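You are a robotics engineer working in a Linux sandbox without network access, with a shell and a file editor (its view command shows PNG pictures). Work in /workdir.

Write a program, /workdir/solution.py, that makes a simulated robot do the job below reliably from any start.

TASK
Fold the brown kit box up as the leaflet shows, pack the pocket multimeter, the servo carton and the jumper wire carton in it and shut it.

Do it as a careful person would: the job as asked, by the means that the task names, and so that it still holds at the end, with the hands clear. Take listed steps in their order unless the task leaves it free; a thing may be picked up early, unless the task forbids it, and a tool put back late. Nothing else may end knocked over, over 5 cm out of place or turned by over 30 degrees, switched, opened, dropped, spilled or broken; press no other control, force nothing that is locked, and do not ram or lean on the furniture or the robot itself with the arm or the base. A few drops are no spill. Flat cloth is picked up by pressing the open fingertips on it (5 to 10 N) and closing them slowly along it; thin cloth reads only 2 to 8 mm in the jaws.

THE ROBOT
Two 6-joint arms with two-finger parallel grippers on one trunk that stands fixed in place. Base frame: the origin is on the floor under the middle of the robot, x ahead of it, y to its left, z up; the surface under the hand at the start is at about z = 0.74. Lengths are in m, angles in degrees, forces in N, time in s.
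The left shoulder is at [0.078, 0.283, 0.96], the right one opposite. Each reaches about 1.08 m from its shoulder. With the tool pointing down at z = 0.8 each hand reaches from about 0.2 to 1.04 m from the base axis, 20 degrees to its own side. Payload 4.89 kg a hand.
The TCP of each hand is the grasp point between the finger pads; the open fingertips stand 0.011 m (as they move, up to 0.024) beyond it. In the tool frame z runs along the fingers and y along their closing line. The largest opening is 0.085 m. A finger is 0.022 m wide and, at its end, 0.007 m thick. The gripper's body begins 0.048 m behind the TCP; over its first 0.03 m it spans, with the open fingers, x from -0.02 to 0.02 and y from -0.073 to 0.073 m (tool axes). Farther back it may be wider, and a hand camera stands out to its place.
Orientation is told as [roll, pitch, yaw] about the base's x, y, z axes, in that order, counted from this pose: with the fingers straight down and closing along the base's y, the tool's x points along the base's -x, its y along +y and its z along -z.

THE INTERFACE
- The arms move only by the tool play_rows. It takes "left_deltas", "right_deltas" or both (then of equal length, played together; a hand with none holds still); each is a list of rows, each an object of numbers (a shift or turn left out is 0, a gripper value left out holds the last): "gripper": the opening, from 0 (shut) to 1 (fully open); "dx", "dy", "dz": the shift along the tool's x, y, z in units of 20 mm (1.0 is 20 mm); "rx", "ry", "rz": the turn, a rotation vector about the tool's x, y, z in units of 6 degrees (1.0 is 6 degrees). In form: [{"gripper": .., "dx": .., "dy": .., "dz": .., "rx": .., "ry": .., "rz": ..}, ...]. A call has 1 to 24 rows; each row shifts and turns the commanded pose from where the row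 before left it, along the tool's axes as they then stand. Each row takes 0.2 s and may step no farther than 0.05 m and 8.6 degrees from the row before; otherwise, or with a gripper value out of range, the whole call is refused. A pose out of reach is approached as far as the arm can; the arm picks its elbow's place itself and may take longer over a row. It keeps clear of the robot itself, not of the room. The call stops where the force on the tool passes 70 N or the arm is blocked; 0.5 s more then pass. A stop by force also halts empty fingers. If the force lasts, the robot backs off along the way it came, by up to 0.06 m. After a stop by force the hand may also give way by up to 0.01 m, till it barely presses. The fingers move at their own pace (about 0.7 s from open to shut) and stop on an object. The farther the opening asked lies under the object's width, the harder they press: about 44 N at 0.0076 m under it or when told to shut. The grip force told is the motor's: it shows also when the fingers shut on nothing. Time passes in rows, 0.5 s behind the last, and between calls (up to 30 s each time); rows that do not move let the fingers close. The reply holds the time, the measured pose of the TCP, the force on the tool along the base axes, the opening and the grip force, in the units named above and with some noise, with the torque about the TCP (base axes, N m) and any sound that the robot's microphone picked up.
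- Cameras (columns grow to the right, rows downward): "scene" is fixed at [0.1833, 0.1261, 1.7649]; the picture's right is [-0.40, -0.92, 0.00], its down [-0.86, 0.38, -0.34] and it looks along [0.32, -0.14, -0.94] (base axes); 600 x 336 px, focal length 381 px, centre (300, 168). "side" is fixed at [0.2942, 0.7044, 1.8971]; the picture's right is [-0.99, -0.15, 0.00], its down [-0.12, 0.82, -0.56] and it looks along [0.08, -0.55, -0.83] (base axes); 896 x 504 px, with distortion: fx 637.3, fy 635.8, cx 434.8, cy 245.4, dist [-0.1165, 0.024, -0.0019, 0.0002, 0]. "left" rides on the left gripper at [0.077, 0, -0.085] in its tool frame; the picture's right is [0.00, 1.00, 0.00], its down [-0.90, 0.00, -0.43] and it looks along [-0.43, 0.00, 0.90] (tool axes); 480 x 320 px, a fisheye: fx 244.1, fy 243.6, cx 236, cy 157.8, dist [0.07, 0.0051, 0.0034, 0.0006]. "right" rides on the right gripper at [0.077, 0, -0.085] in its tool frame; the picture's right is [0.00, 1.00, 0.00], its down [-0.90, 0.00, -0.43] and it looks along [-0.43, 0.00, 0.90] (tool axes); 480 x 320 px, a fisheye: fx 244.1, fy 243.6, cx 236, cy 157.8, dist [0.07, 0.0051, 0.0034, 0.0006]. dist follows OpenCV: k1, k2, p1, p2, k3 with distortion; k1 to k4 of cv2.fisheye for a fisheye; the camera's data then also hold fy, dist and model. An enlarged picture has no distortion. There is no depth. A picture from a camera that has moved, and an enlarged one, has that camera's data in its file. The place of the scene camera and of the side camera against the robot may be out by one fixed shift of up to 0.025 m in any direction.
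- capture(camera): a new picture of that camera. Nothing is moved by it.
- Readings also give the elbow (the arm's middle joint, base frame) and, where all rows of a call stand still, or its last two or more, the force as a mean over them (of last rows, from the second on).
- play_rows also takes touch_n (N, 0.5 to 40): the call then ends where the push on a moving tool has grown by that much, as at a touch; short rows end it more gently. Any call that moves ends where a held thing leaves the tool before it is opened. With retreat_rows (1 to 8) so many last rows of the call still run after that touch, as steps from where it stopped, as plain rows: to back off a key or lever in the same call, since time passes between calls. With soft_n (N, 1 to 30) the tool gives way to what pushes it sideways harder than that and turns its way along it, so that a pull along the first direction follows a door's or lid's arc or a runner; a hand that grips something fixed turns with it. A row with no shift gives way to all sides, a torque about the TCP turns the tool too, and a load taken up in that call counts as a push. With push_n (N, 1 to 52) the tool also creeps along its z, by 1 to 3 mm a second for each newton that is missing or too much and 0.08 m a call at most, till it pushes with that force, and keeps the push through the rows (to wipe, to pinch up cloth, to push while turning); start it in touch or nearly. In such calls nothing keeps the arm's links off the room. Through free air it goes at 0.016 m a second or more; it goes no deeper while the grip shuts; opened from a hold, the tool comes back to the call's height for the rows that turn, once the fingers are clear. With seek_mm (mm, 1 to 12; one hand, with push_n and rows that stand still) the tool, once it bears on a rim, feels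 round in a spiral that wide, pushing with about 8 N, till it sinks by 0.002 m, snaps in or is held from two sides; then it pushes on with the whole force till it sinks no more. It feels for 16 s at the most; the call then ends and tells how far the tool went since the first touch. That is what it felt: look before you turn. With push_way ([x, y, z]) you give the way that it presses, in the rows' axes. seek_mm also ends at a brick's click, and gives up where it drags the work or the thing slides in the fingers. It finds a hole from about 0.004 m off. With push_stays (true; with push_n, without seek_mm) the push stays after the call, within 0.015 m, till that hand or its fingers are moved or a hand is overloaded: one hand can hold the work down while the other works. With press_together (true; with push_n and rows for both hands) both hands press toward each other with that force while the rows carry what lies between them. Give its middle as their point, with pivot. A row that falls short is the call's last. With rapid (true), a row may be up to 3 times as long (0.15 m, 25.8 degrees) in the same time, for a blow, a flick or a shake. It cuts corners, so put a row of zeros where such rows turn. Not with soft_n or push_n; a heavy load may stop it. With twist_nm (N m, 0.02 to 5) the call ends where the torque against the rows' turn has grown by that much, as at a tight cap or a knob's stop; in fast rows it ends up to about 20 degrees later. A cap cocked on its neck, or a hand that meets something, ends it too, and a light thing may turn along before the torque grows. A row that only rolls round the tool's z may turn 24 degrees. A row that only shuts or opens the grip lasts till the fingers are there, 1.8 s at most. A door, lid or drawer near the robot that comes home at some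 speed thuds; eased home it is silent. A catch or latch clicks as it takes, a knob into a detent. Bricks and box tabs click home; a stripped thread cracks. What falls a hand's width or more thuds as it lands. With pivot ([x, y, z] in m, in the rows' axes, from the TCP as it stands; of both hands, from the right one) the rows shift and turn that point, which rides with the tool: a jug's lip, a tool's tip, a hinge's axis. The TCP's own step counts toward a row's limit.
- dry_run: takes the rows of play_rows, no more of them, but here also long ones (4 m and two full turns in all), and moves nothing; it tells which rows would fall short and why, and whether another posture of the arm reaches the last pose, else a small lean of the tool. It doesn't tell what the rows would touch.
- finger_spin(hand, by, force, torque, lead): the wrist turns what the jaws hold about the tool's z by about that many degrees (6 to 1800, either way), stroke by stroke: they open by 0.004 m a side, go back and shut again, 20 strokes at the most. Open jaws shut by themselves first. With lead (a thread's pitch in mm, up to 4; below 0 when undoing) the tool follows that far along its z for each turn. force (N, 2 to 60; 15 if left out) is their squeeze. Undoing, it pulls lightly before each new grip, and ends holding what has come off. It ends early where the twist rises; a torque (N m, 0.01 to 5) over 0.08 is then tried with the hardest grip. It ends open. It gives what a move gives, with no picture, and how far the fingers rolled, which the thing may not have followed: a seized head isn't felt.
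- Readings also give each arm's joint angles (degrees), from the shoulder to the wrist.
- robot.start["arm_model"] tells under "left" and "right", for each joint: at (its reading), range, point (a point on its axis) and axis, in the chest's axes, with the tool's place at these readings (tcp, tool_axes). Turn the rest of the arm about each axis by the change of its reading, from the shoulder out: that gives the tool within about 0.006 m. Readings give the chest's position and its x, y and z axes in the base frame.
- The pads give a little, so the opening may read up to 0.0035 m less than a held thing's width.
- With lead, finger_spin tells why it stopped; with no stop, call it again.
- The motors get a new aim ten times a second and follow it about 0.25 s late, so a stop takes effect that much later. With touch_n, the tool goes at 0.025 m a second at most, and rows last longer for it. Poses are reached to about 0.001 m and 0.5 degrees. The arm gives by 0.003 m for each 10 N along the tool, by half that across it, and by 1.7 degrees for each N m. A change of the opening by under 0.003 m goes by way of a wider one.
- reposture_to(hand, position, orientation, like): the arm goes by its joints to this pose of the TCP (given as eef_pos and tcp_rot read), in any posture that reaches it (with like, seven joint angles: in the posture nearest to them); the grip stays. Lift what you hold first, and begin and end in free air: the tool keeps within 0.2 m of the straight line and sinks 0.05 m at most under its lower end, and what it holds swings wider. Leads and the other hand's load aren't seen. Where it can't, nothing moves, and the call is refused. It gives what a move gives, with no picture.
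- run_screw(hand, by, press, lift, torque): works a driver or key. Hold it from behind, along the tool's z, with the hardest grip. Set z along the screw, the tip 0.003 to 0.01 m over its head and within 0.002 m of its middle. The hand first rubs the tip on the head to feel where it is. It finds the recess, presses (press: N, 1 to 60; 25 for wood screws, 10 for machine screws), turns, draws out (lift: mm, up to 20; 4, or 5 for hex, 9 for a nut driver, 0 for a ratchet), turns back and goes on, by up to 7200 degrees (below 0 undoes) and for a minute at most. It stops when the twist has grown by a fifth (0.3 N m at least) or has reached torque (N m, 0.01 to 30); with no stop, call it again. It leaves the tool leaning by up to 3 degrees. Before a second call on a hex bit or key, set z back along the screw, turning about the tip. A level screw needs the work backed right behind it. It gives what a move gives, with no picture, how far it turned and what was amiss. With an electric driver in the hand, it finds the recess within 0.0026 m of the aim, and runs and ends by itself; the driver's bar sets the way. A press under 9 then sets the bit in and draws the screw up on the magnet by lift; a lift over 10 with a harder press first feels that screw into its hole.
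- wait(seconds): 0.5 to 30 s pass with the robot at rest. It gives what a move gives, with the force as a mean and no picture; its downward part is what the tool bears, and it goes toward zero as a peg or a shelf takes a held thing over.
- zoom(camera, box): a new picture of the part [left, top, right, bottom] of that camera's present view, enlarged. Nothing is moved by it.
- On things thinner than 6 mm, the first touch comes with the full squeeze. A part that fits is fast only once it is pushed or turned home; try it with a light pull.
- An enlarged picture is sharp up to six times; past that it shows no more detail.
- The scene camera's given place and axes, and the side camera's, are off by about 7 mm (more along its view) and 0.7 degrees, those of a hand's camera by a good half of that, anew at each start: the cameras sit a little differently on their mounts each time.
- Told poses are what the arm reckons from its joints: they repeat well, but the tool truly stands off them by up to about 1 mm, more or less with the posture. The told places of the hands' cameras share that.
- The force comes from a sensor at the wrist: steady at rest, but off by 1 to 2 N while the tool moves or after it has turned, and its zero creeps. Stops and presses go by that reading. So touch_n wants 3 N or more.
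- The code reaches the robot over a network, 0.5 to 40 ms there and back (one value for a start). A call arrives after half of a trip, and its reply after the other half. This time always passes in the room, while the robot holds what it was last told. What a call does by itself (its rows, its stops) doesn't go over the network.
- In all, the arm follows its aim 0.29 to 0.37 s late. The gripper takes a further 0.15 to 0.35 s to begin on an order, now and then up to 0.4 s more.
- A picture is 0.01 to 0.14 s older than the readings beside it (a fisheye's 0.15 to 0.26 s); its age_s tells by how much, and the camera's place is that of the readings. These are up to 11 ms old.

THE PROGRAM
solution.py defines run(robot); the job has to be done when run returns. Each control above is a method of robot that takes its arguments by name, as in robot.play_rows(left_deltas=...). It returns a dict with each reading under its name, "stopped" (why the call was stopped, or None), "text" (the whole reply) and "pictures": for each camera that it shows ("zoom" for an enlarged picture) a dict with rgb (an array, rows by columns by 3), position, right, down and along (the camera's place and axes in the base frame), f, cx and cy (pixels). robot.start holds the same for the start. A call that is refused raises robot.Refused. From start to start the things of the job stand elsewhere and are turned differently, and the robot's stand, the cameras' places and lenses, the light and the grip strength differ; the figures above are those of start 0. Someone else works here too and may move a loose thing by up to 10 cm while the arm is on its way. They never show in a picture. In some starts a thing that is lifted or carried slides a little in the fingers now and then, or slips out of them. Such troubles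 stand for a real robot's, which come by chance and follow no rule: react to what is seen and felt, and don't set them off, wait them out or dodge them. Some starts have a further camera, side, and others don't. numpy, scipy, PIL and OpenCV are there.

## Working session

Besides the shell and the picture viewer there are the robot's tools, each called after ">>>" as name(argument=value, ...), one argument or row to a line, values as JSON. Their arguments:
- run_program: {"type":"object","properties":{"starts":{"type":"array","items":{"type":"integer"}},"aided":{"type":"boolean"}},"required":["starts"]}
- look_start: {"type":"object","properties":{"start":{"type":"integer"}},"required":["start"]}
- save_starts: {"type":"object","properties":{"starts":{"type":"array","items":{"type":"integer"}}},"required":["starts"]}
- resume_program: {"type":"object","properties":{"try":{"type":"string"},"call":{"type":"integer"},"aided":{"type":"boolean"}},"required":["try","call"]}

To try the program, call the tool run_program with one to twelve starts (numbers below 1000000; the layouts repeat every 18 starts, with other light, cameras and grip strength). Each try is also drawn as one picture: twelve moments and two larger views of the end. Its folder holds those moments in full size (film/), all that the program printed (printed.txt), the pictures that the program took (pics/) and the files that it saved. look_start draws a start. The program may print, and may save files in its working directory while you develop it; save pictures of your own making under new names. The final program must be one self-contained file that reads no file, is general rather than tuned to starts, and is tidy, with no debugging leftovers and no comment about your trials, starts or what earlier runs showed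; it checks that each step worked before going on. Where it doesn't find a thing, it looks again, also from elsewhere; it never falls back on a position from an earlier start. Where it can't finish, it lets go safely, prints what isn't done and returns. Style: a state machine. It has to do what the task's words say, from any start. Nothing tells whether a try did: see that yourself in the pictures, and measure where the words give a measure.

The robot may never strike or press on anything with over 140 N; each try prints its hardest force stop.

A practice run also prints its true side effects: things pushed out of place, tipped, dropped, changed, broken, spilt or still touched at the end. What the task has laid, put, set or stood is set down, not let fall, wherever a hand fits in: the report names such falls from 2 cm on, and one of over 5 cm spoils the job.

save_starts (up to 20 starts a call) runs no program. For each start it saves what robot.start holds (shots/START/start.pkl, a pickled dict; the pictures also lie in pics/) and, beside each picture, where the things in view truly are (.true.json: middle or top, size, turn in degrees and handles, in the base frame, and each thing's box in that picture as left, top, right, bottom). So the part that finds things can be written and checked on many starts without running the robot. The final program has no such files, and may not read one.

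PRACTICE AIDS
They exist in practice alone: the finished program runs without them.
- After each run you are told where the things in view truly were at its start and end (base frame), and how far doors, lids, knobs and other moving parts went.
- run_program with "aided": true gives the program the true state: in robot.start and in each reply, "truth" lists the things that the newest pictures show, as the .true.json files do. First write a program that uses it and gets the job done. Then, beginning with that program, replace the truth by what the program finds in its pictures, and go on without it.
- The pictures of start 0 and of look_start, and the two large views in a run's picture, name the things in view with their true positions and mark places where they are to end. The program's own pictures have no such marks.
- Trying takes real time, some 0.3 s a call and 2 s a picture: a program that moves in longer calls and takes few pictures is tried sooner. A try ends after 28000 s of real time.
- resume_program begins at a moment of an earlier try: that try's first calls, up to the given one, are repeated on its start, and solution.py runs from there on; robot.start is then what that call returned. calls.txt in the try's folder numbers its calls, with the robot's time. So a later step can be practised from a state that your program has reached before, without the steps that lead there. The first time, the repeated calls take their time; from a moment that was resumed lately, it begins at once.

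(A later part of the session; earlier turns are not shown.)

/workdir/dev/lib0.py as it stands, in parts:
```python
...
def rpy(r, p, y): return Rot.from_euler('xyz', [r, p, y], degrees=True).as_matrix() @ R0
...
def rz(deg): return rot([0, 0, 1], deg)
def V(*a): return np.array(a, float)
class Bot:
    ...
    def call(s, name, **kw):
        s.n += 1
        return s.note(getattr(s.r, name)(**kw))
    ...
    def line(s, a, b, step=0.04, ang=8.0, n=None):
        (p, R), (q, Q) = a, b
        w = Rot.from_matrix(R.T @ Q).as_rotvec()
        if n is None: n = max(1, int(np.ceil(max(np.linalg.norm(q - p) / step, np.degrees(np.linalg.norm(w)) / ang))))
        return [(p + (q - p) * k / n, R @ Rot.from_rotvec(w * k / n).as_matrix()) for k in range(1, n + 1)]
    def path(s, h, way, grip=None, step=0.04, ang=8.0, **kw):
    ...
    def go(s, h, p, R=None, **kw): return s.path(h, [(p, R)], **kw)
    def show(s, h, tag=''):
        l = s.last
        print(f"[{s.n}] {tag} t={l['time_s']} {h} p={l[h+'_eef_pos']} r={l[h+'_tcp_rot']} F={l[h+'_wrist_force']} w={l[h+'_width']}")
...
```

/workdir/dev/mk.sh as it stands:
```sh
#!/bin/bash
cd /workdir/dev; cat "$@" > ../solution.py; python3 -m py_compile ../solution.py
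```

View /tmp/m.png

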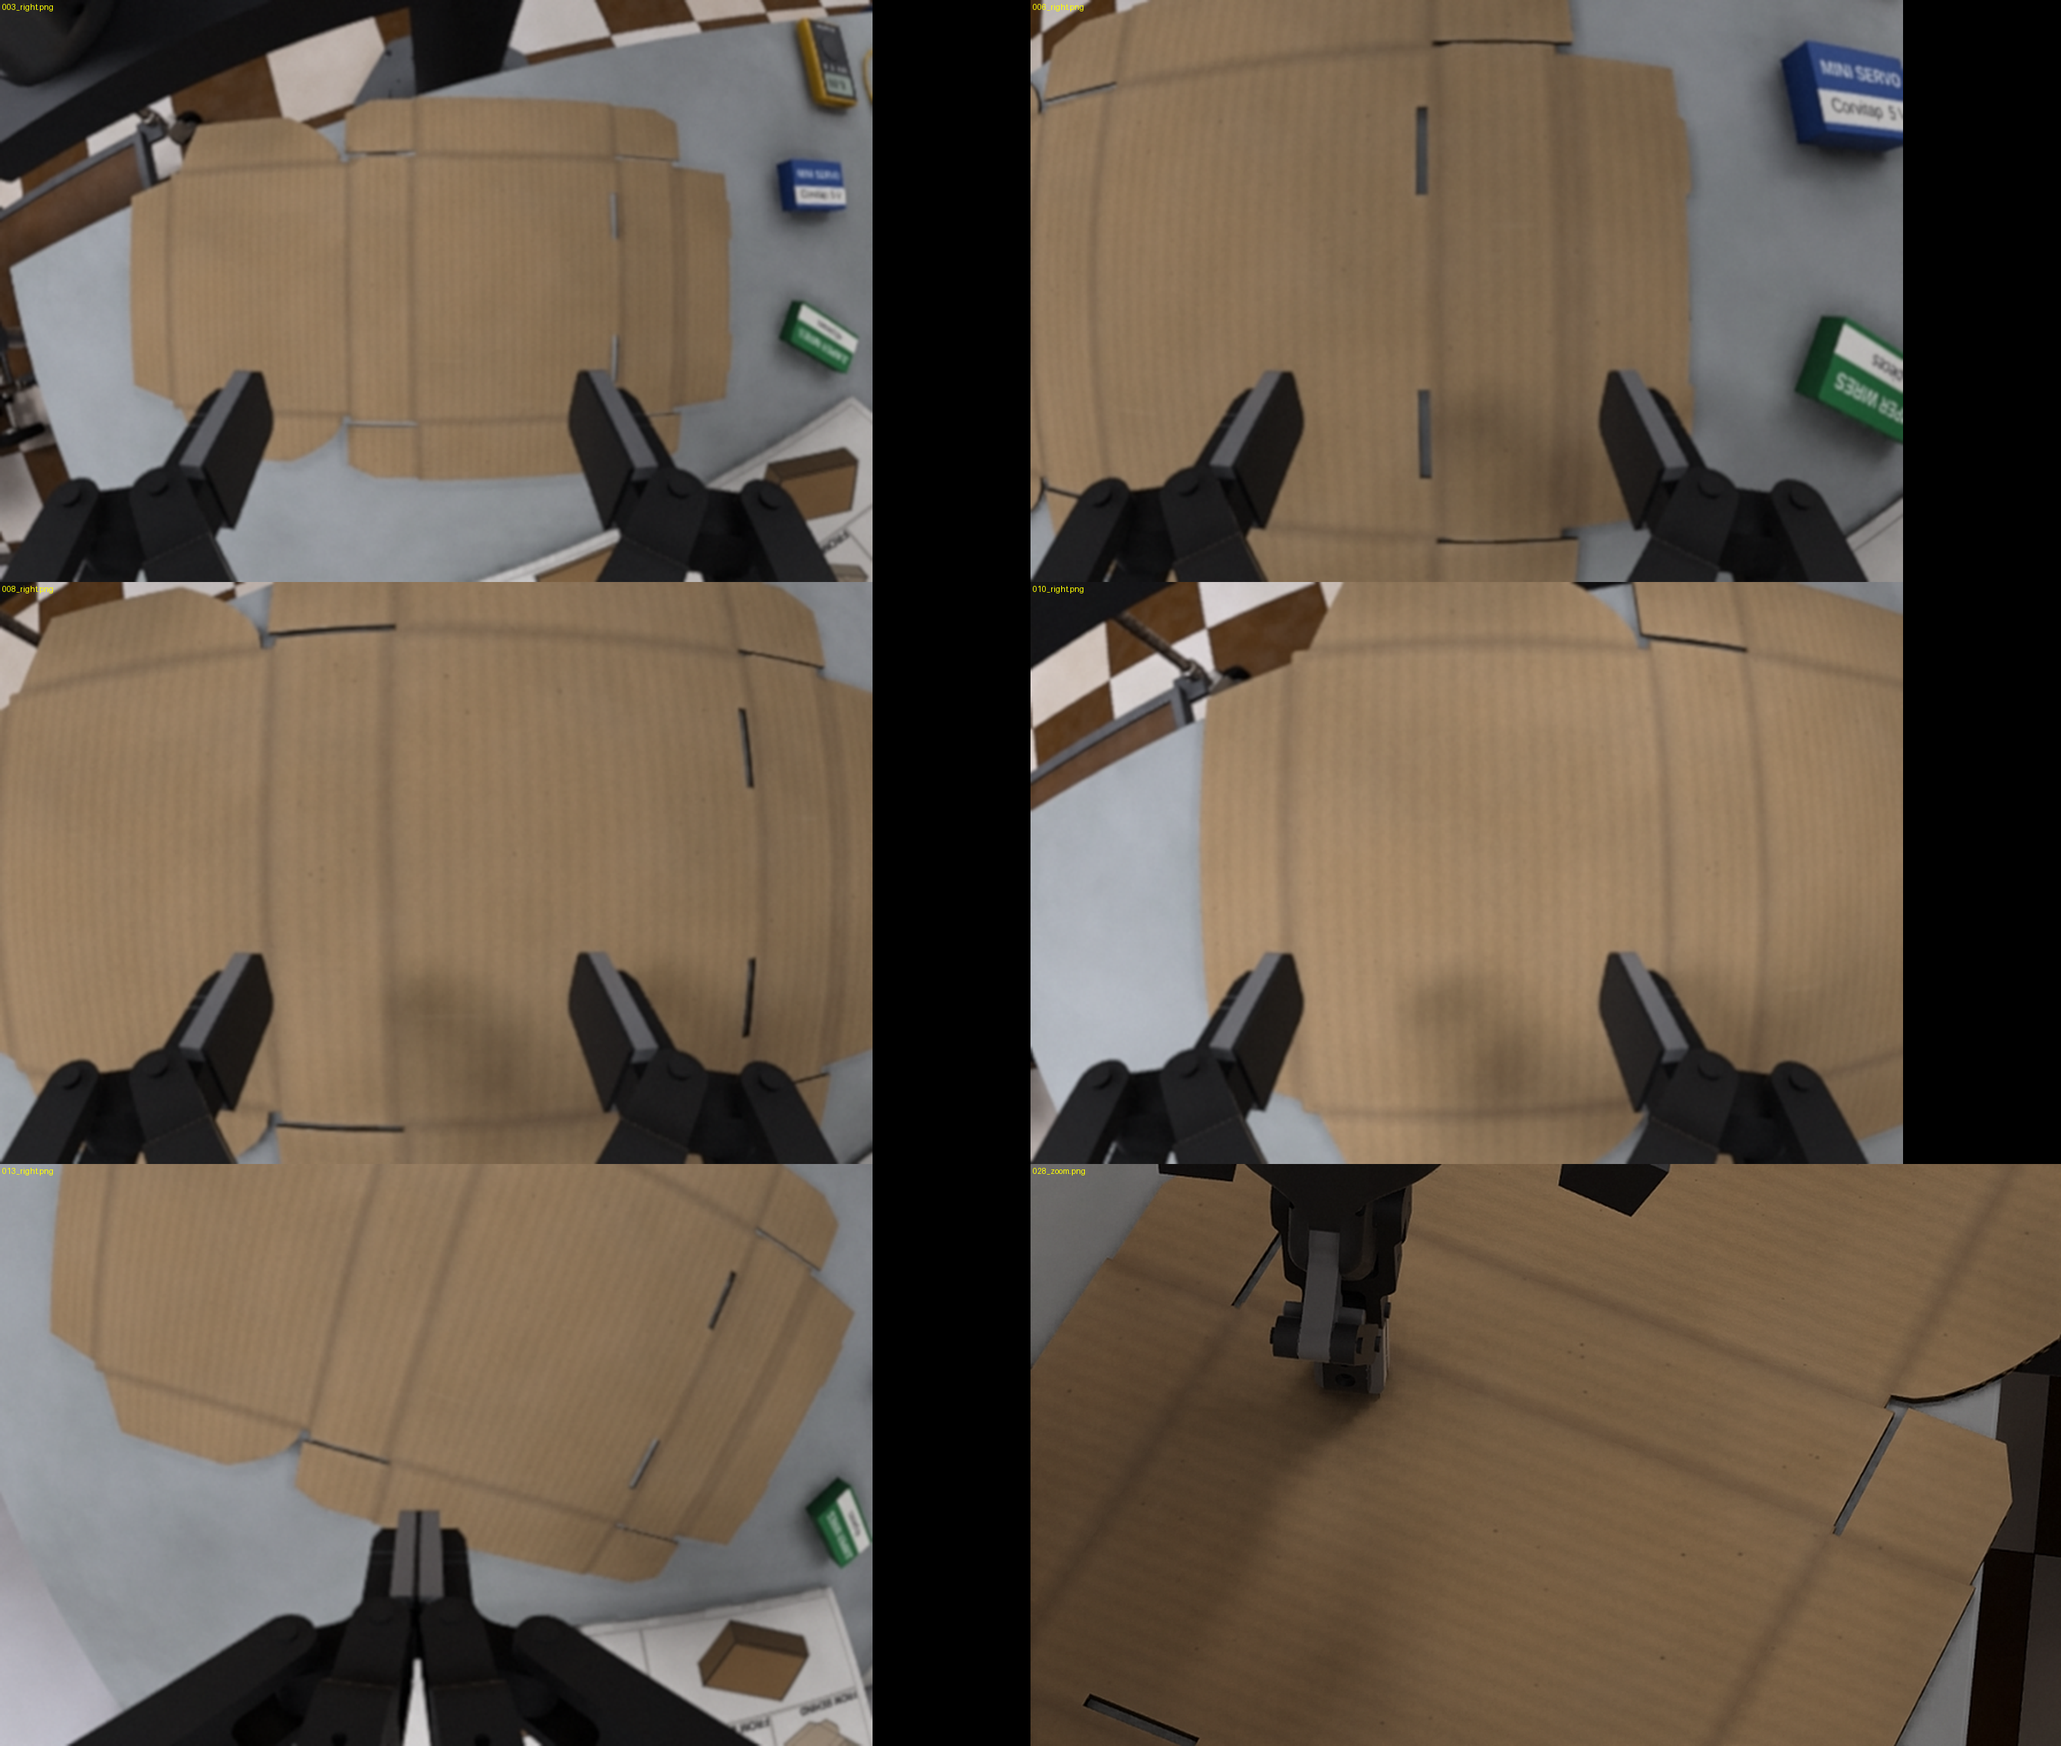

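```bash
cd /workdir/dev; cat > cam.py <<'EOF'
import numpy as np, cv2, json
from PIL import Image
def load(f):
    p=json.load(open(f.replace('.png','.json'))); p['rgb']=np.array(Image.open(f).convert('RGB')); return p
def project(p, P):
    P=np.asarray(P,float); d=P-np.array(p['position'])
    x=d@np.array(p['right']); y=d@np.array(p['down']); z=d@np.array(p['along'])
    m=p.get('model'); f=p['f']; fy=p.get('fy',f)
    if m=='fisheye':
        r=np.hypot(x,y)+1e-12; t=np.arctan2(r,z); k=p['dist']; t2=t*t
        s=t*(1+t2*(k[0]+t2*(k[1]+t2*(k[2]+t2*k[3]))))/r; u,v=x*s,y*s
    else:
        u,v=x/z,y/z
        if m:
            k1,k2,p1,p2,k3=p['dist']; r2=u*u+v*v; s=1+r2*(k1+r2*(k2+r2*k3))
            u,v=u*s+2*p1*u*v+p2*(r2+2*u*u), v*s+p1*(r2+2*v*v)+2*p2*u*v
    return np.stack([p['cx']+f*u,p['cy']+fy*v],-1)
def ortho(p, o, ex, ey, nx, ny):
    X,Y=np.meshgrid(np.arange(nx),np.arange(ny))
    P=o+X[...,None]*ex+Y[...,None]*ey
    uv=project(p,P).astype(np.float32)-0.5
    return cv2.remap(p['rgb'],uv[...,0],uv[...,1],cv2.INTER_CUBIC)
EOF
cat > /tmp/a.py <<'EOF'
import sys; sys.path.insert(0,'/workdir/dev')
from cam import *; from lib0 import *
c=V(0.416,-0.117,0.743); B=rz(162.3)
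p=load('/workdir/runs/003_start0/pics/003_right.png')
s=0.0004
im=ortho(p,c+B@V(-0.17,-0.21,0),B@V(0,s,0),B@V(s,0,0),1400,850).copy()
for y in np.arange(-0.2,0.35,0.02):
    u=int((y+0.21)/s); cv2.line(im,(u,0),(u,850),(0,255,255),1) if abs(y*50-round(y*50))<1e-6 else 0; cv2.putText(im,f'{y*1000:.0f}',(u+2,12),0,0.4,(255,255,0))
for x in np.arange(-0.16,0.17,0.02):
    v=int((x+0.17)/s); cv2.line(im,(0,v),(1400,v),(0,255,255),1); cv2.putText(im,f'{x*1000:.0f}',(0,v-2),0,0.4,(255,255,0))
im0=ortho(p,c+B@V(-0.17,-0.21,0),B@V(0,s,0),B@V(s,0,0),1400,850)
Image.fromarray((im*0.4+im0*0.6).astype(np.uint8)).save('/tmp/m.png')
EOF
python3 /tmp/a.py
cat > e2.py <<'EOF'
def run(robot):
    b = Bot(robot)
    b.go('right', [0.5, -0.15, 0.95], rpy(0,0,0), grip=0)
    # left camera looks horizontally at the right gripper
    R = rz(-90) @ rpy(0, -64.5, 0)
    print(R @ V(-0.43,0,0.9))
    b.go('left', [0.45, 0.3, 1.08], rpy(0,0,-45), grip=1)
    b.go('left', V(0.5, 0.2, 1.02) - R @ V(0.077,0,-0.085), R); b.show('left')
    for yaw in (0, 90):
        for g in (0, 1):
            b.go('right', [0.5, -0.15, 0.95], rpy(0,0,yaw), grip=g); b.call('wait', seconds=1); b.show('right')
            b.call('zoom', camera='left', box=[140,50,340,230])
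EOF
./mk.sh lib0.py e2.py
```

```text
(no output)
```

View /tmp/m.png

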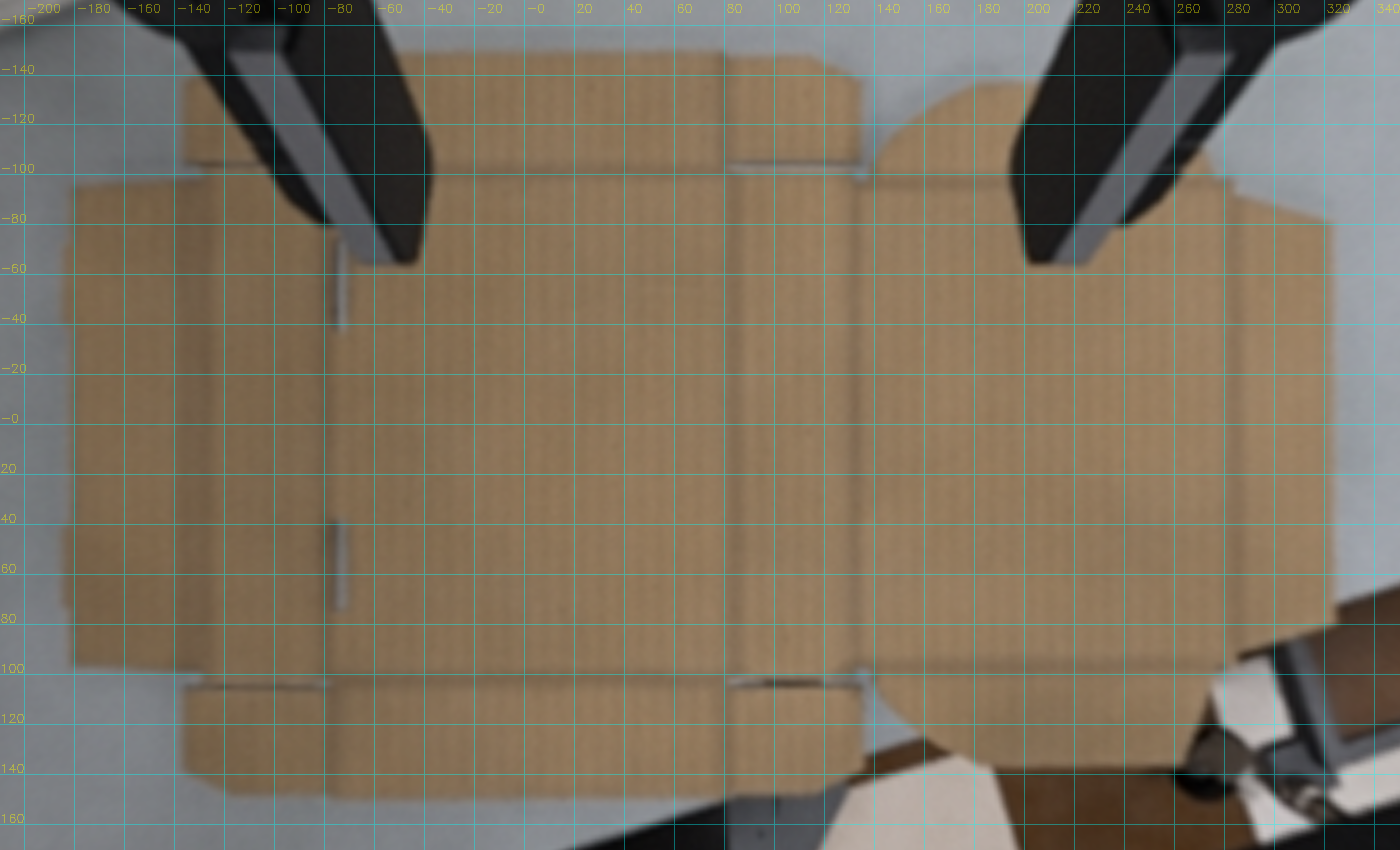

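>>> run_program(
  starts=[0],
)

```text
start 0: the program ran to its end; ended at 20 s after 15 calls; force stops 0; side effects: none; picture: runs/004_start0/film.png
truly, at the start (base frame, m): brown kit box middle [0.416, -0.117, 0.741], turned 162.0 degrees; pocket multimeter middle [0.303, 0.266, 0.748], turned -105.0 degrees; brown kit box inside top [0.416, -0.118, 0.743], turned 162.0 degrees; servo carton middle [0.414, 0.177, 0.75], turned 75.0 degrees; jumper wire carton middle [0.548, 0.143, 0.748], turned -132.0 degrees; box leaflet middle [0.729, -0.027, 0.873], turned -87.0 degrees; brown kit box left back ear middle [0.504, -0.255, 0.741], turned to 0.0 degrees (shut 90.0, open 0.0); wiring chart middle [0.747, 0.585, 0.915], turned -90.0 degrees; brown kit box left side middle [0.536, -0.154, 0.741], turned to 0.0 degrees (shut 90.0, open 0.0); yellow patch plug middle [0.45, 0.328, 0.746], turned -90.0 degrees; yellow patch plug middle [0.45, 0.418, 0.746], turned -90.0 degrees; blue patch plug middle [0.45, 0.473, 0.746], turned -90.0 degrees; brown kit box left lid wing middle [0.463, -0.351, 0.741], turned to 0.0 degrees (shut 90.0, open 0.0); brown kit box left front ear middle [0.568, -0.052, 0.741], turned to -0.0 degrees (shut 90.0, open 0.0); yellow patch lead middle [0.349, 0.373, 0.743]; blue patch plug middle [0.45, 0.563, 0.746], turned -90.0 degrees
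truly, at the end (base frame, m): brown kit box middle [0.416, -0.117, 0.741], turned 162.0 degrees; pocket multimeter middle [0.303, 0.266, 0.748], turned -105.0 degrees; brown kit box inside top [0.416, -0.118, 0.743], turned 162.0 degrees; servo carton middle [0.414, 0.177, 0.75], turned 75.0 degrees; jumper wire carton middle [0.548, 0.143, 0.748], turned -132.0 degrees; brown kit box left side middle [0.536, -0.154, 0.741], turned to 0.0 degrees (shut 90.0, open 0.0); brown kit box left back ear middle [0.504, -0.255, 0.741], turned to 0.0 degrees (shut 90.0, open 0.0); brown kit box left front ear middle [0.568, -0.052, 0.741], turned to -0.0 degrees (shut 90.0, open 0.0); brown kit box back wall middle [0.384, -0.217, 0.741], turned to -0.0 degrees (shut 90.0, open 0.0); brown kit box front wall middle [0.448, -0.016, 0.741], turned to -0.0 degrees (shut 90.0, open 0.0); brown kit box wall top middle [0.456, 0.01, 0.741], turned to -0.0 degrees (shut 90.0, open 0.0); brown kit box inner wall middle [0.464, 0.036, 0.741], turned to 0.0 degrees (shut 90.0, open 0.0); box leaflet middle [0.729, -0.027, 0.873], turned -87.0 degrees; brown kit box left lid wing middle [0.463, -0.351, 0.741], turned to 0.0 degrees (shut 90.0, open 0.0); brown kit box right side middle [0.296, -0.079, 0.741], turned to 0.0 degrees (shut 90.0, open 0.0); brown kit box lid middle [0.354, -0.313, 0.741], turned to 0.0 degrees (shut 90.0, open 0.0)
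truly, parts that move: brown kit box left back ear turns from 90 (shut) to 0 (open) degrees: 0 at the start, 0 to 0 on the way, 0 at the end; brown kit box left side turns from 90 (shut) to 0 (open) degrees: 0 at the start, 0 to 0 on the way, 0 at the end; brown kit box left lid wing turns from 90 (shut) to 0 (open) degrees: 0 at the start, 0 to 0 on the way, 0 at the end; brown kit box left front ear turns from 90 (shut) to 0 (open) degrees: -0 at the start, -0 to -0 on the way, -0 at the end; brown kit box back wall turns from 90 (shut) to 0 (open) degrees: -0 at the start, -0 to -0 on the way, -0 at the end; brown kit box front wall turns from 90 (shut) to 0 (open) degrees: -0 at the start, -0 to -0 on the way, -0 at the end; brown kit box wall top turns from 90 (shut) to 0 (open) degrees: -0 at the start, -0 to -0 on the way, -0 at the end; brown kit box inner wall turns from 90 (shut) to 0 (open) degrees: 0 at the start, 0 to 0 on the way, 0 at the end
[ 0.     -0.9974  0.0007]
[3]  t=6.8 left p=[0.5003, 0.0904, 1.0542] r=[0.3, -64.4, -90.3] F=[-1.2, 5.7, -1.1] w=0.085
[5]  t=9.2 right p=[0.4998, -0.1502, 0.9494] r=[0.0, 0.0, 0.0] F=[0.3, 0.7, -1.2] w=0.0
[8]  t=12.5 right p=[0.5002, -0.1492, 0.9506] r=[0.0, 0.0, 0.0] F=[-0.2, 0.0, -0.4] w=0.085
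[11]  t=17.2 right p=[0.4995, -0.1507, 0.9505] r=[0.1, -0.1, 89.9] F=[-2.3, -2.7, 1.7] w=0.0
[14]  t=20.3 right p=[0.5006, -0.1499, 0.9495] r=[-0.2, 0.1, 89.9] F=[-2.6, -3.2, 1.5] w=0.085
```

```bash
cd /workdir/dev; cat > /tmp/a.py <<'EOF'
import sys,glob; sys.path.insert(0,'/workdir/dev')
from cam import *; from lib0 import *
fs=sorted(glob.glob('/workdir/runs/004_start0/pics/*zoom.png'))
out=[]
s=0.0005
for f in fs:
    p=load(f)
    im0=ortho(p,V(0.5-0.11,-0.15,0.95+0.2),V(s,0,0),V(0,0,-s),440,480); im=im0.copy()
    for x in np.arange(-0.1,0.11,0.02):
        u=int(round((x+0.11)/s)); cv2.line(im,(u,0),(u,480),(0,255,255),1); cv2.putText(im,f'{x*1000:.0f}',(u+2,12),0,0.35,(255,255,0))
    for z in np.arange(-0.02,0.2,0.02):
        v=int(round((0.2-z)/s)); cv2.line(im,(0,v),(440,v),(0,255,255),1); cv2.putText(im,f'{z*1000:.0f}',(0,v-2),0,0.35,(255,255,0))
    out.append((255*((im*0.3+im0*0.7)/255)**0.6).astype(np.uint8))
Image.fromarray(np.vstack([np.hstack(out[:2]),np.hstack(out[2:])])).save('/tmp/m.png')
EOF
python3 /tmp/a.py
```

```text
(no output)
```

View /tmp/m.png

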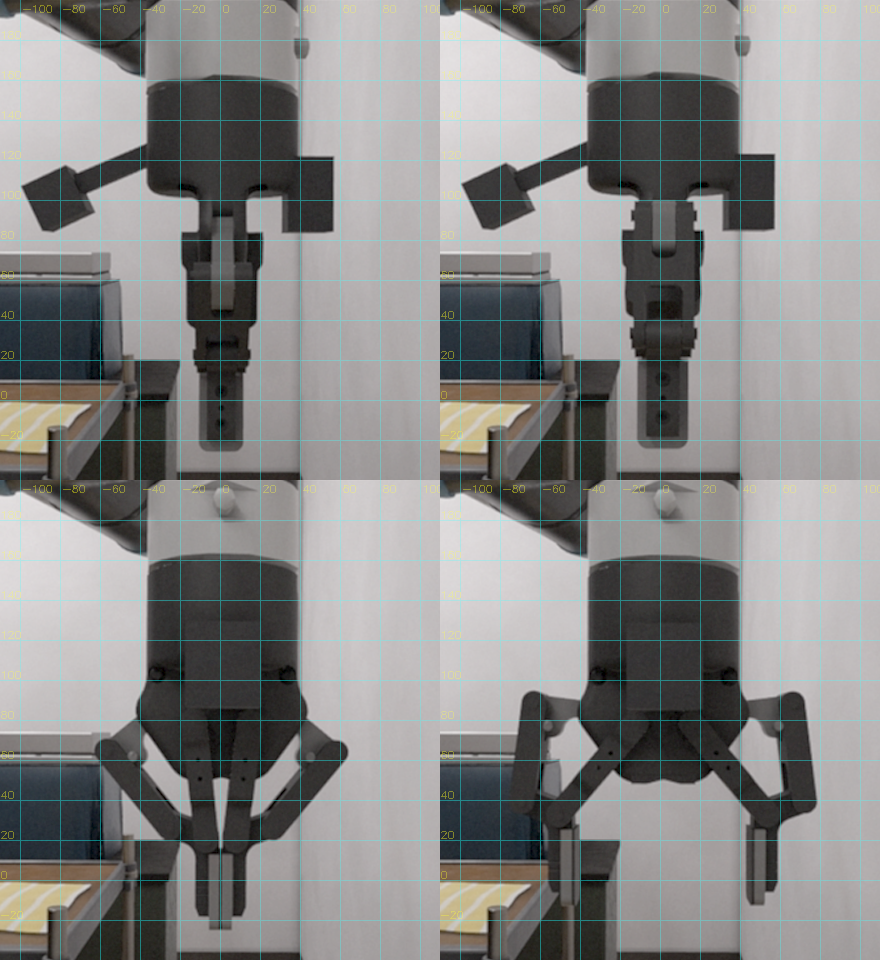

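```bash
cd /workdir/dev; cat > lib1.py <<'EOF'
import numpy as np, cv2, pickle, json, time
from scipy.spatial.transform import Rotation as Rot
np.set_printoptions(precision=4, suppress=True, linewidth=200)
R0 = np.diag([-1.0, 1.0, -1.0])
def rpy(r, p, y): return Rot.from_euler('xyz', [r, p, y], degrees=True).as_matrix() @ R0
def rot(axis, deg):
    a = np.asarray(axis, float); return Rot.from_rotvec(a / np.linalg.norm(a) * np.radians(deg)).as_matrix()
def rx(d): return rot([1, 0, 0], d)
def ry(d): return rot([0, 1, 0], d)
def rz(d): return rot([0, 0, 1], d)
def V(*a): return np.array(a, float)
def sind(a): return np.sin(np.radians(a))
def cosd(a): return np.cos(np.radians(a))
TIP = 0.0235
L, Rt = 'left', 'right'
class Bot:
    def __init__(s, robot):
        s.r = robot; s.last = robot.start; s.truth = {}; s.n = 0; s.note(robot.start)
        s.cmd = {h: s.pose(h) for h in (L, Rt)}
    def note(s, rep):
        if 'left_eef_pos' in rep: s.last = rep
        for t in rep.get('truth', []) or []: s.truth[t['name']] = t
        return rep
    def pose(s, h): return np.array(s.last[h + '_eef_pos']), rpy(*s.last[h + '_tcp_rot'])
    def force(s, h): return np.array(s.last[h + '_wrist_force'])
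    def call(s, name, **kw):
        s.n += 1
        return s.note(getattr(s.r, name)(**kw))
    def rows(s, h, poses, grip=None):
        p, R = s.cmd[h]; out = []
        for i, (q, Q) in enumerate(poses):
            d = R.T @ (q - p) / 0.02; w = np.degrees(Rot.from_matrix(R.T @ Q).as_rotvec()) / 6
            row = {k: float(v) for k, v in zip(('dx', 'dy', 'dz', 'rx', 'ry', 'rz'), (*d, *w))}
            if grip is not None: row['gripper'] = float(grip)
            out.append(row); p, R = q, Q
        return out
    def line(s, a, b, step=0.04, ang=8.0, n=None):
        (p, R), (q, Q) = a, b
        w = Rot.from_matrix(R.T @ Q).as_rotvec()
        if n is None: n = max(1, int(np.ceil(max(np.linalg.norm(q - p) / step, np.degrees(np.linalg.norm(w)) / ang))))
        return [(p + (q - p) * k / n, R @ Rot.from_rotvec(w * k / n).as_matrix()) for k in range(1, n + 1)]
    def expand(s, h, way, step, ang):
        a = s.cmd[h]; P = []
        for w in way:
            w = (np.array(w[0], float), a[1] if w[1] is None else w[1]); P += s.line(a, w, step, ang); a = w
        return P
    def play(s, P, grips={}, **kw):
        n = max(len(v) for v in P.values()); P = {h: v + [v[-1]] * (n - len(v)) for h, v in P.items()}
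        for i in range(0, n, 24):
            rep = s.call('play_rows', **{h + '_deltas': s.rows(h, v[i:i + 24], grips.get(h)) for h, v in P.items()}, **kw)
            if rep['stopped'] or 'push_n' in kw or 'soft_n' in kw:
                if rep['stopped'] and 'touch_n' not in kw: print('STOP', list(P), rep['stopped'])
                for h in P: s.resync(h)
                if rep['stopped']: break
            else:
                for h in P: s.cmd[h] = P[h][min(i + 23, n - 1)]
            extra = [l for l in rep['text'].split('\n') if not l.startswith(('left', 'right', 'chest', 'time_s'))]
            if extra: print('   NOTE', s.n, extra)
        return rep
    def resync(s, h):
        p, R = s.pose(h); F = s.force(h); F = R.T @ F
        s.cmd[h] = (p - R @ (F * V(0.00015, 0.00015, 0.0003)) * (np.linalg.norm(F) > 5), R)
    def path(s, h, way, grip=None, step=0.04, ang=8.0, **kw):
        return s.play({h: s.expand(h, way, step, ang)}, {h: grip}, **kw)
    def both(s, lway, rway, lg=None, rg=None, step=0.04, ang=8.0, **kw):
        return s.play({L: s.expand(L, lway, step, ang), Rt: s.expand(Rt, rway, step, ang)}, {L: lg, Rt: rg}, **kw)
    def go(s, h, p, R=None, **kw): return s.path(h, [(p, R)], **kw)
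    def by(s, h, d, **kw): return s.go(h, s.cmd[h][0] + V(*d), **kw)
    def setbox(s):
        b = s.truth['brown kit box']; s.c = V(*b['centre'][:2], 0.74); s.W = rz(b['yaw'] - 180)
    def w(s, u, v, z): return s.c + s.W @ V(u, v, z)
    def tip(s, u, v, z, R, off=(0, 0, 0)):
        "TCP pose that puts the tool point (off + tip) at box point; R in the box frame"
        Q = s.W @ R
        return s.w(u, v, z) - Q @ (V(0, 0, TIP) + V(*off)), Q
    def show(s, h, tag=''):
        p, R = s.pose(h); t = s.W.T @ (p + R[:, 2] * TIP - s.c)
        e = (p - s.cmd[h][0]) @ s.W
        print(f"[{s.n}] {tag} {h[0]} tip={np.round(t*1000,1)} e={np.round(e*1000,1)} F={np.round(s.force(h) @ s.W,1)} w={s.last[h+'_width']}", s.ang())
    def ang(s):
        d = {n[14:].replace('left ', 'L').replace('right ', 'R').replace(' ', ''): t['now'] for n, t in s.truth.items() if 'now' in t and abs(t['now']) > 0.6}
        b = s.truth.get('brown kit box')
        if b: d['box'] = [*map(float, np.round((V(*b['centre']) - s.c) @ s.W * 1000)), round((b['yaw'] - 180 - np.degrees(np.arctan2(s.W[1, 0], s.W[0, 0])) + 180) % 360 - 180), b['tilt']]
        return ' '.join(f'{k}={v}' for k, v in d.items())
    def zoom(s, cam, P, half=0.1):
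        p = s.r.start['pictures'][cam] if cam in s.r.start.get('pictures', {}) else CAMS[cam]
        d = P - np.array(p['position']); z = d @ p['along']
        u = p['cx'] + p['f'] * (d @ p['right']) / z; v = p['cy'] + p['f'] * (d @ p['down']) / z; r = p['f'] * half / z
        return s.call('zoom', camera=cam, box=[int(u - r * 1.7), int(v - r), int(u + r * 1.7), int(v + r)])
EOF
cat > e3.py <<'EOF'
def run(robot):
    b = Bot(robot); b.setbox()
    b.go(Rt, [0.5, -0.3, 1.05])
    RL = rx(-20) @ rpy(0, 0, -90)      # camera toward +v
    RR = rx(0) @ rpy(0, 0, 0)
    b.both([b.tip(0.0, 0.03, 0.15, RL)], [b.tip(-0.17, -0.03, 0.2, RR)], 0, 0)
    b.call('capture', camera=L)
    b.path(L, [b.tip(0.0, 0.03, 0.012, RL)]); b.show(L)
    b.path(L, [b.tip(0.0, 0.03, -0.002, RL)], step=0.004); b.show(L)
    off = (-0.011, 0, 0)
    b.path(Rt, [b.tip(-0.156, -0.03, 0.02, RR, off)]); b.show(Rt)
    b.path(Rt, [b.tip(-0.156, -0.03, 0.0005, RR, off)], step=0.005); b.show(Rt)
    for u in (-0.151, -0.15, -0.149, -0.148):
        b.path(Rt, [b.tip(u, -0.03, 0.0005, RR, off)], step=0.005); b.show(Rt)
    def arc(th):
        r = np.interp(th, [0, 50, 90], [0.0465, 0.0465, 0.038]); t = np.interp(th, [0, 50, 90], [0.001, 0.001, 0.0015])
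        return b.tip(-0.1015 - r * cosd(th) - t * sind(th), -0.03, 0.0015 + r * sind(th) - t * cosd(th), RR, off)
    for th in (5, 10, 20, 30, 45, 60, 75, 90):
        b.path(Rt, [arc(th - 2.5), arc(th)]); b.call('capture', camera=Rt); b.show(Rt, th)
    for top in (90, 105, 120, 135, 150):
        b.path(Rt, [arc(t) for t in range(70, top + 1, 5)] if top > 90 else [arc(90)]); b.call('capture', camera=Rt); b.show(Rt, top)
        b.path(Rt, [arc(t) for t in range(top, 59, -10)] + [b.tip(-0.16, -0.03, 0.04, RR, off)]); b.call('capture', camera=Rt); b.show(Rt, 'released')
    b.call('wait', seconds=20); b.call('capture', camera=Rt); b.show(Rt, 'later')
    b.show(L)
EOF
./mk.sh lib1.py e3.py
```

```text
(no output)
```

>>> run_program(
  starts=[0],
  aided=true,
)

```text
start 0: the program ran to its end; ended at 72 s after 49 calls; force stops 0; side effects: homebox is still touched; picture: runs/005_start0/film.png
truly, at the start (base frame, m): brown kit box middle [0.416, -0.117, 0.741], turned 162.0 degrees; pocket multimeter middle [0.303, 0.266, 0.748], turned -105.0 degrees; brown kit box inside top [0.416, -0.118, 0.743], turned 162.0 degrees; servo carton middle [0.414, 0.177, 0.75], turned 75.0 degrees; jumper wire carton middle [0.548, 0.143, 0.748], turned -132.0 degrees; box leaflet middle [0.729, -0.027, 0.873], turned -87.0 degrees; brown kit box left back ear middle [0.504, -0.255, 0.741], turned to 0.0 degrees (shut 90.0, open 0.0); wiring chart middle [0.747, 0.585, 0.915], turned -90.0 degrees; brown kit box left side middle [0.536, -0.154, 0.741], turned to 0.0 degrees (shut 90.0, open 0.0); yellow patch plug middle [0.45, 0.328, 0.746], turned -90.0 degrees; yellow patch plug middle [0.45, 0.418, 0.746], turned -90.0 degrees; blue patch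 plug middle [0.45, 0.473, 0.746], turned -90.0 degrees; brown kit box left lid wing middle [0.463, -0.351, 0.741], turned to 0.0 degrees (shut 90.0, open 0.0); brown kit box left front ear middle [0.568, -0.052, 0.741], turned to -0.0 degrees (shut 90.0, open 0.0); yellow patch lead middle [0.349, 0.373, 0.743]; blue patch plug middle [0.45, 0.563, 0.746], turned -90.0 degrees
truly, at the end (base frame, m): brown kit box middle [0.417, -0.117, 0.741], turned 162.0 degrees; pocket multimeter middle [0.303, 0.266, 0.748], turned -105.0 degrees; brown kit box inside top [0.416, -0.119, 0.743], turned 162.0 degrees; servo carton middle [0.414, 0.177, 0.75], turned 75.0 degrees; jumper wire carton middle [0.548, 0.143, 0.748], turned -132.0 degrees; brown kit box front wall middle [0.449, -0.016, 0.741], turned to 0.0 degrees (shut 90.0, open 0.0); brown kit box right side middle [0.297, -0.079, 0.742], turned to 0.8 degrees (shut 90.0, open 0.0); brown kit box wall top middle [0.457, 0.01, 0.742], turned to -0.0 degrees (shut 90.0, open 0.0); brown kit box right back ear middle [0.266, -0.179, 0.742], turned to 0.0 degrees (shut 90.0, open 0.0); brown kit box inner wall middle [0.465, 0.036, 0.742], turned to -0.0 degrees (shut 90.0, open 0.0); brown kit box left side middle [0.537, -0.155, 0.741], turned to 0.0 degrees (shut 90.0, open 0.0); brown kit box left front ear middle [0.569, -0.053, 0.742], turned to 0.0 degrees (shut 90.0, open 0.0); brown kit box right front ear middle [0.33, 0.023, 0.742], turned to 0.0 degrees (shut 90.0, open 0.0); brown kit box back wall middle [0.385, -0.218, 0.741], turned to 0.0 degrees (shut 90.0, open 0.0); brown kit box left back ear middle [0.505, -0.255, 0.742], turned to 0.0 degrees (shut 90.0, open 0.0); brown kit box right lid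 wing middle [0.244, -0.282, 0.741], turned to 0.0 degrees (shut 90.0, open 0.0)
truly, parts that move: brown kit box left back ear turns from 90 (shut) to 0 (open) degrees: 0 at the start, 0 to 0 on the way, 0 at the end; brown kit box left side turns from 90 (shut) to 0 (open) degrees: 0 at the start, 0 to 0 on the way, 0 at the end; brown kit box left lid wing turns from 90 (shut) to 0 (open) degrees: 0 at the start, 0 to 0 on the way, 0 at the end; brown kit box left front ear turns from 90 (shut) to 0 (open) degrees: -0 at the start, -0 to -0 on the way, 0 at the end; brown kit box back wall turns from 90 (shut) to 0 (open) degrees: -0 at the start, -0 to -0 on the way, 0 at the end; brown kit box lid turns from 90 (shut) to 0 (open) degrees: 0 at the start, 0 to 0 on the way, -0 at the end; brown kit box lid flap turns from 90 (shut) to 0 (open) degrees: 0 at the start, 0 to 0 on the way, 0 at the end; brown kit box front wall turns from 90 (shut) to 0 (open) degrees: -0 at the start, -0 to -0 on the way, 0 at the end
0.7 -0.8] w=0.0 box=[0.0, 0.0, 1.0, 0, 0]
[11]  r tip=[-160.   -30.6    0.5] e=[-1.  -0.5  0. ] F=[-0.2  0.3 -1.2] w=0.0 box=[0.0, 0.0, 1.0, 0, 0]
[13] 5 r tip=[-159.9  -30.     3.9] e=[-1.   0.  -0.7] F=[-2.2 -0.1 -0.7] w=0.0 Rside=3.0 box=[0.0, 0.0, 1.0, 0, 0]
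[15] 10 r tip=[-158.8  -30.1    8.7] e=[-0.3 -0.   0.1] F=[ 0.3 -0.  -1.8] w=0.0 Rside=0.9 box=[0.0, 0.0, 1.0, 0, 0]
[17] 20 r tip=[-156.7  -29.4   16.4] e=[-0.2  0.6 -0.1] F=[ 0.7  0.3 -1.5] w=0.0 Rside=0.9 box=[0.0, 0.0, 1.0, 0, 0]
[19] 30 r tip=[-153.5  -30.    23.8] e=[-0.2  0.1 -0.1] F=[-0.3  0.3 -0.5] w=0.0 Rside=0.9 box=[0.0, 0.0, 1.0, 0, 0]
[21] 45 r tip=[-146.8  -29.9   33.6] e=[-0.7  0.2 -0.1] F=[ 0.3  0.6 -1.3] w=0.0 Rside=0.9 box=[0.0, 0.0, 1.0, 0, 0]
[23] 60 r tip=[-136.1  -29.6   39. ] e=[-0.5  0.5 -0.4] F=[ 0.3  0.7 -0.6] w=0.0 Rside=0.9 box=[0.0, 0.0, 1.0, 0, 0]
[25] 75 r tip=[-124.8  -30.    40.4] e=[-0.3  0.1 -0.5] F=[-0.3  0.4 -1.1] w=0.0 Rside=0.9 box=[0.0, 0.0, 1.0, 0, 0]
[27] 90 r tip=[-114.3  -29.6   38.7] e=[-0.3  0.4 -0.8] F=[-0.   0.7 -1.5] w=0.0 Rside=0.9 box=[0.0, 0.0, 1.0, 0, 0]
[29] 90 r tip=[-114.6  -29.8   38.8] e=[-0.6  0.3 -0.7] F=[ 0.2  0.6 -1. ] w=0.0 Rside=0.9 box=[0.0, 0.0, 1.0, 0, 0]
[31] released r tip=[-171.2  -30.2   39.3] e=[-0.3 -0.1 -0.7] F=[ 0.   0.9 -0.8] w=0.0 Rside=0.9 box=[1.0, 0.0, 1.0, 0, 0]
[33] 105 r tip=[-104.6  -30.1   38.5] e=[-0.5 -0.  -0.1] F=[ 0.4  1.4 -0.9] w=0.0 Rside=0.9 box=[1.0, 0.0, 1.0, 0, 0]
[35] released r tip=[-171.5  -30.1   39.6] e=[-0.6 -0.  -0.4] F=[ 0.7  1.1 -0.7] w=0.0 Rside=0.9 box=[1.0, 0.0, 1.0, 0, 0]
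[37] 120 r tip=[-95.6 -30.   34.7] e=[-0.8  0.1 -0.5] F=[ 0.8  0.8 -1.1] w=0.0 Rside=0.9 box=[1.0, 0.0, 1.0, 0, 0]
[39] released r tip=[-171.5  -30.4   39.8] e=[-0.6 -0.3 -0.2] F=[0.9 0.3 0.1] w=0.0 Rside=0.9 box=[1.0, 0.0, 1.0, 0, 0]
[41] 135 r tip=[-87.  -30.   29.2] e=[-0.3  0.  -0.2] F=[ 0.5  0.1 -0.7] w=0.0 Rside=0.8 box=[1.0, 0.0, 1.0, 0, 0]
[43] released r tip=[-171.8  -30.2   39.8] e=[-0.9 -0.1 -0.2] F=[ 0.7  0.8 -1.3] w=0.0 Rside=0.8 box=[1.0, 0.0, 1.0, 0, 0]
[45] 150 r tip=[-81.2 -29.4  21.9] e=[-0.9  0.7  0.1] F=[-0.2  0.2 -0.6] w=0.0 Rside=0.8 box=[1.0, 0.0, 1.0, 0, 0]
[47] released r tip=[-171.8  -29.9   39.9] e=[-0.9  0.2 -0.1] F=[ 0.9  0.1 -1. ] w=0.0 Rside=0.8 box=[1.0, 0.0, 1.0, 0, 0]
[49] later r tip=[-171.9  -30.    40.1] e=[-0.9  0.1  0.1] F=[ 0.4  0.4 -0.6] w=0.0 Rside=0.8 box=[1.0, 0.0, 1.0, 0, 0]
[49]  l tip=[ 1.3 30.3  6.4] e=[1.1 0.3 8.4] F=[-6.9  5.7 21.2] w=0.0 Rside=0.8 box=[1.0, 0.0, 1.0, 0, 0]
```

```bash
cd /workdir; cat $(ls -d runs/* | tail -1)/printed.txt | head -22
```

```text
[4]  l tip=[ 0.5 30.3 11.9] e=[ 0.4  0.3 -0.1] F=[-4.6  4.4 -0.2] w=0.0 box=[0.0, 0.0, 1.0, 0, 0]
[5]  l tip=[ 0.1 30.3  6.6] e=[-0.1  0.3  8.6] F=[-10.1   5.5  22.1] w=0.0 box=[0.0, 0.0, 1.0, 0, 0]
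[6]  r tip=[-168.   -30.5   20.1] e=[-1.  -0.4  0.1] F=[ 0.4  0.7 -0.5] w=0.0 box=[0.0, 0.0, 1.0, 0, 0]
[7]  r tip=[-167.2  -29.7    0.6] e=[-0.2  0.4  0.1] F=[ 0.4  0.7 -1.1] w=0.0 box=[0.0, 0.0, 1.0, 0, 0]
[8]  r tip=[-162.3  -29.6    0.7] e=[-0.3  0.5  0.2] F=[ 0.7  0.8 -0.3] w=0.0 box=[0.0, 0.0, 1.0, 0, 0]
[9]  r tip=[-161.3  -30.     0.6] e=[-0.3  0.1  0.1] F=[ 0.2 -0.  -0.9] w=0.0 box=[0.0, 0.0, 1.0, 0, 0]
[10]  r tip=[-160.8  -30.4    0.7] e=[-0.8 -0.3  0.2] F=[ 0.1  0.7 -0.8] w=0.0 box=[0.0, 0.0, 1.0, 0, 0]
[11]  r tip=[-160.   -30.6    0.5] e=[-1.  -0.5  0. ] F=[-0.2  0.3 -1.2] w=0.0 box=[0.0, 0.0, 1.0, 0, 0]
[13] 5 r tip=[-159.9  -30.     3.9] e=[-1.   0.  -0.7] F=[-2.2 -0.1 -0.7] w=0.0 Rside=3.0 box=[0.0, 0.0, 1.0, 0, 0]
[15] 10 r tip=[-158.8  -30.1    8.7] e=[-0.3 -0.   0.1] F=[ 0.3 -0.  -1.8] w=0.0 Rside=0.9 box=[0.0, 0.0, 1.0, 0, 0]
[17] 20 r tip=[-156.7  -29.4   16.4] e=[-0.2  0.6 -0.1] F=[ 0.7  0.3 -1.5] w=0.0 Rside=0.9 box=[0.0, 0.0, 1.0, 0, 0]
[19] 30 r tip=[-153.5  -30.    23.8] e=[-0.2  0.1 -0.1] F=[-0.3  0.3 -0.5] w=0.0 Rside=0.9 box=[0.0, 0.0, 1.0, 0, 0]
[21] 45 r tip=[-146.8  -29.9   33.6] e=[-0.7  0.2 -0.1] F=[ 0.3  0.6 -1.3] w=0.0 Rside=0.9 box=[0.0, 0.0, 1.0, 0, 0]
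[23] 60 r tip=[-136.1  -29.6   39. ] e=[-0.5  0.5 -0.4] F=[ 0.3  0.7 -0.6] w=0.0 Rside=0.9 box=[0.0, 0.0, 1.0, 0, 0]
[25] 75 r tip=[-124.8  -30.    40.4] e=[-0.3  0.1 -0.5] F=[-0.3  0.4 -1.1] w=0.0 Rside=0.9 box=[0.0, 0.0, 1.0, 0, 0]
[27] 90 r tip=[-114.3  -29.6   38.7] e=[-0.3  0.4 -0.8] F=[-0.   0.7 -1.5] w=0.0 Rside=0.9 box=[0.0, 0.0, 1.0, 0, 0]
[29] 90 r tip=[-114.6  -29.8   38.8] e=[-0.6  0.3 -0.7] F=[ 0.2  0.6 -1. ] w=0.0 Rside=0.9 box=[0.0, 0.0, 1.0, 0, 0]
[31] released r tip=[-171.2  -30.2   39.3] e=[-0.3 -0.1 -0.7] F=[ 0.   0.9 -0.8] w=0.0 Rside=0.9 box=[1.0, 0.0, 1.0, 0, 0]
[33] 105 r tip=[-104.6  -30.1   38.5] e=[-0.5 -0.  -0.1] F=[ 0.4  1.4 -0.9] w=0.0 Rside=0.9 box=[1.0, 0.0, 1.0, 0, 0]
[35] released r tip=[-171.5  -30.1   39.6] e=[-0.6 -0.  -0.4] F=[ 0.7  1.1 -0.7] w=0.0 Rside=0.9 box=[1.0, 0.0, 1.0, 0, 0]
[37] 120 r tip=[-95.6 -30.   34.7] e=[-0.8  0.1 -0.5] F=[ 0.8  0.8 -1.1] w=0.0 Rside=0.9 box=[1.0, 0.0, 1.0, 0, 0]
[39] released r tip=[-171.5  -30.4   39.8] e=[-0.6 -0.3 -0.2] F=[0.9 0.3 0.1] w=0.0 Rside=0.9 box=[1.0, 0.0, 1.0, 0, 0]
```

```bash
cd /workdir/dev; pip list 2>/dev/null | tr -s ' ' | tr '\n' ';'; which gcc g++ cc; cat > e3.py <<'EOF'
def run(robot):
    b = Bot(robot); b.setbox()
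    b.go(Rt, [0.5, -0.3, 1.05])
    RL = rx(-20) @ rpy(0, 0, -90)      # camera toward +v
    RR = rx(0) @ rpy(0, 0, 0)
    b.both([b.tip(0.0, 0.03, 0.15, RL)], [b.tip(-0.17, -0.03, 0.2, RR)], 0, 0)
    off = (-0.011, 0, 0)
    b.both([b.tip(0.0, 0.03, 0.012, RL)], [b.tip(-0.156, -0.03, 0.02, RR, off)])
    b.both([b.tip(0.0, 0.03, -0.002, RL)], [b.tip(-0.156, -0.03, 0.0005, RR, off)], step=0.005); b.show(L)
    for u in (-0.149, -0.148, -0.147, -0.146, -0.145):
        b.path(Rt, [b.tip(u, -0.03, 0.0005, RR, off)], step=0.005); b.show(Rt)
    def arc(th):
        r = np.interp(th, [0, 50, 90], [0.0435, 0.0445, 0.038]); t = np.interp(th, [0, 50, 90], [0.001, 0.001, 0.0015])
        return b.tip(-0.1015 - r * cosd(th) - t * sind(th), -0.03, 0.0015 + r * sind(th) - t * cosd(th), RR, off)
    b.call('capture', camera=Rt)
    for th in (5, 10, 20, 30, 45, 60, 75, 90):
        b.path(Rt, [arc(th - 2.5), arc(th)]); b.show(Rt, th)
    for top in (90, 110, 130, 150):
        b.path(Rt, [arc(t) for t in range(70, top + 1, 10)] if top > 90 else [arc(90)]); b.show(Rt, top)
        b.path(Rt, [arc(t) for t in range(top, 79, -10)] + [b.tip(-0.16, -0.03, 0.04, RR, off)]); b.show(Rt, 'released')
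    b.call('wait', seconds=10); b.call('capture', camera=Rt); b.show(Rt, 'later')
EOF
./mk.sh lib1.py e3.py
```

```text
which: no gcc in (/usr/local/sbin:/usr/local/bin:/usr/sbin:/usr/bin:/sbin:/bin)
which: no g++ in (/usr/local/sbin:/usr/local/bin:/usr/sbin:/usr/bin:/sbin:/bin)
which: no cc in (/usr/local/sbin:/usr/local/bin:/usr/sbin:/usr/bin:/sbin:/bin)
```

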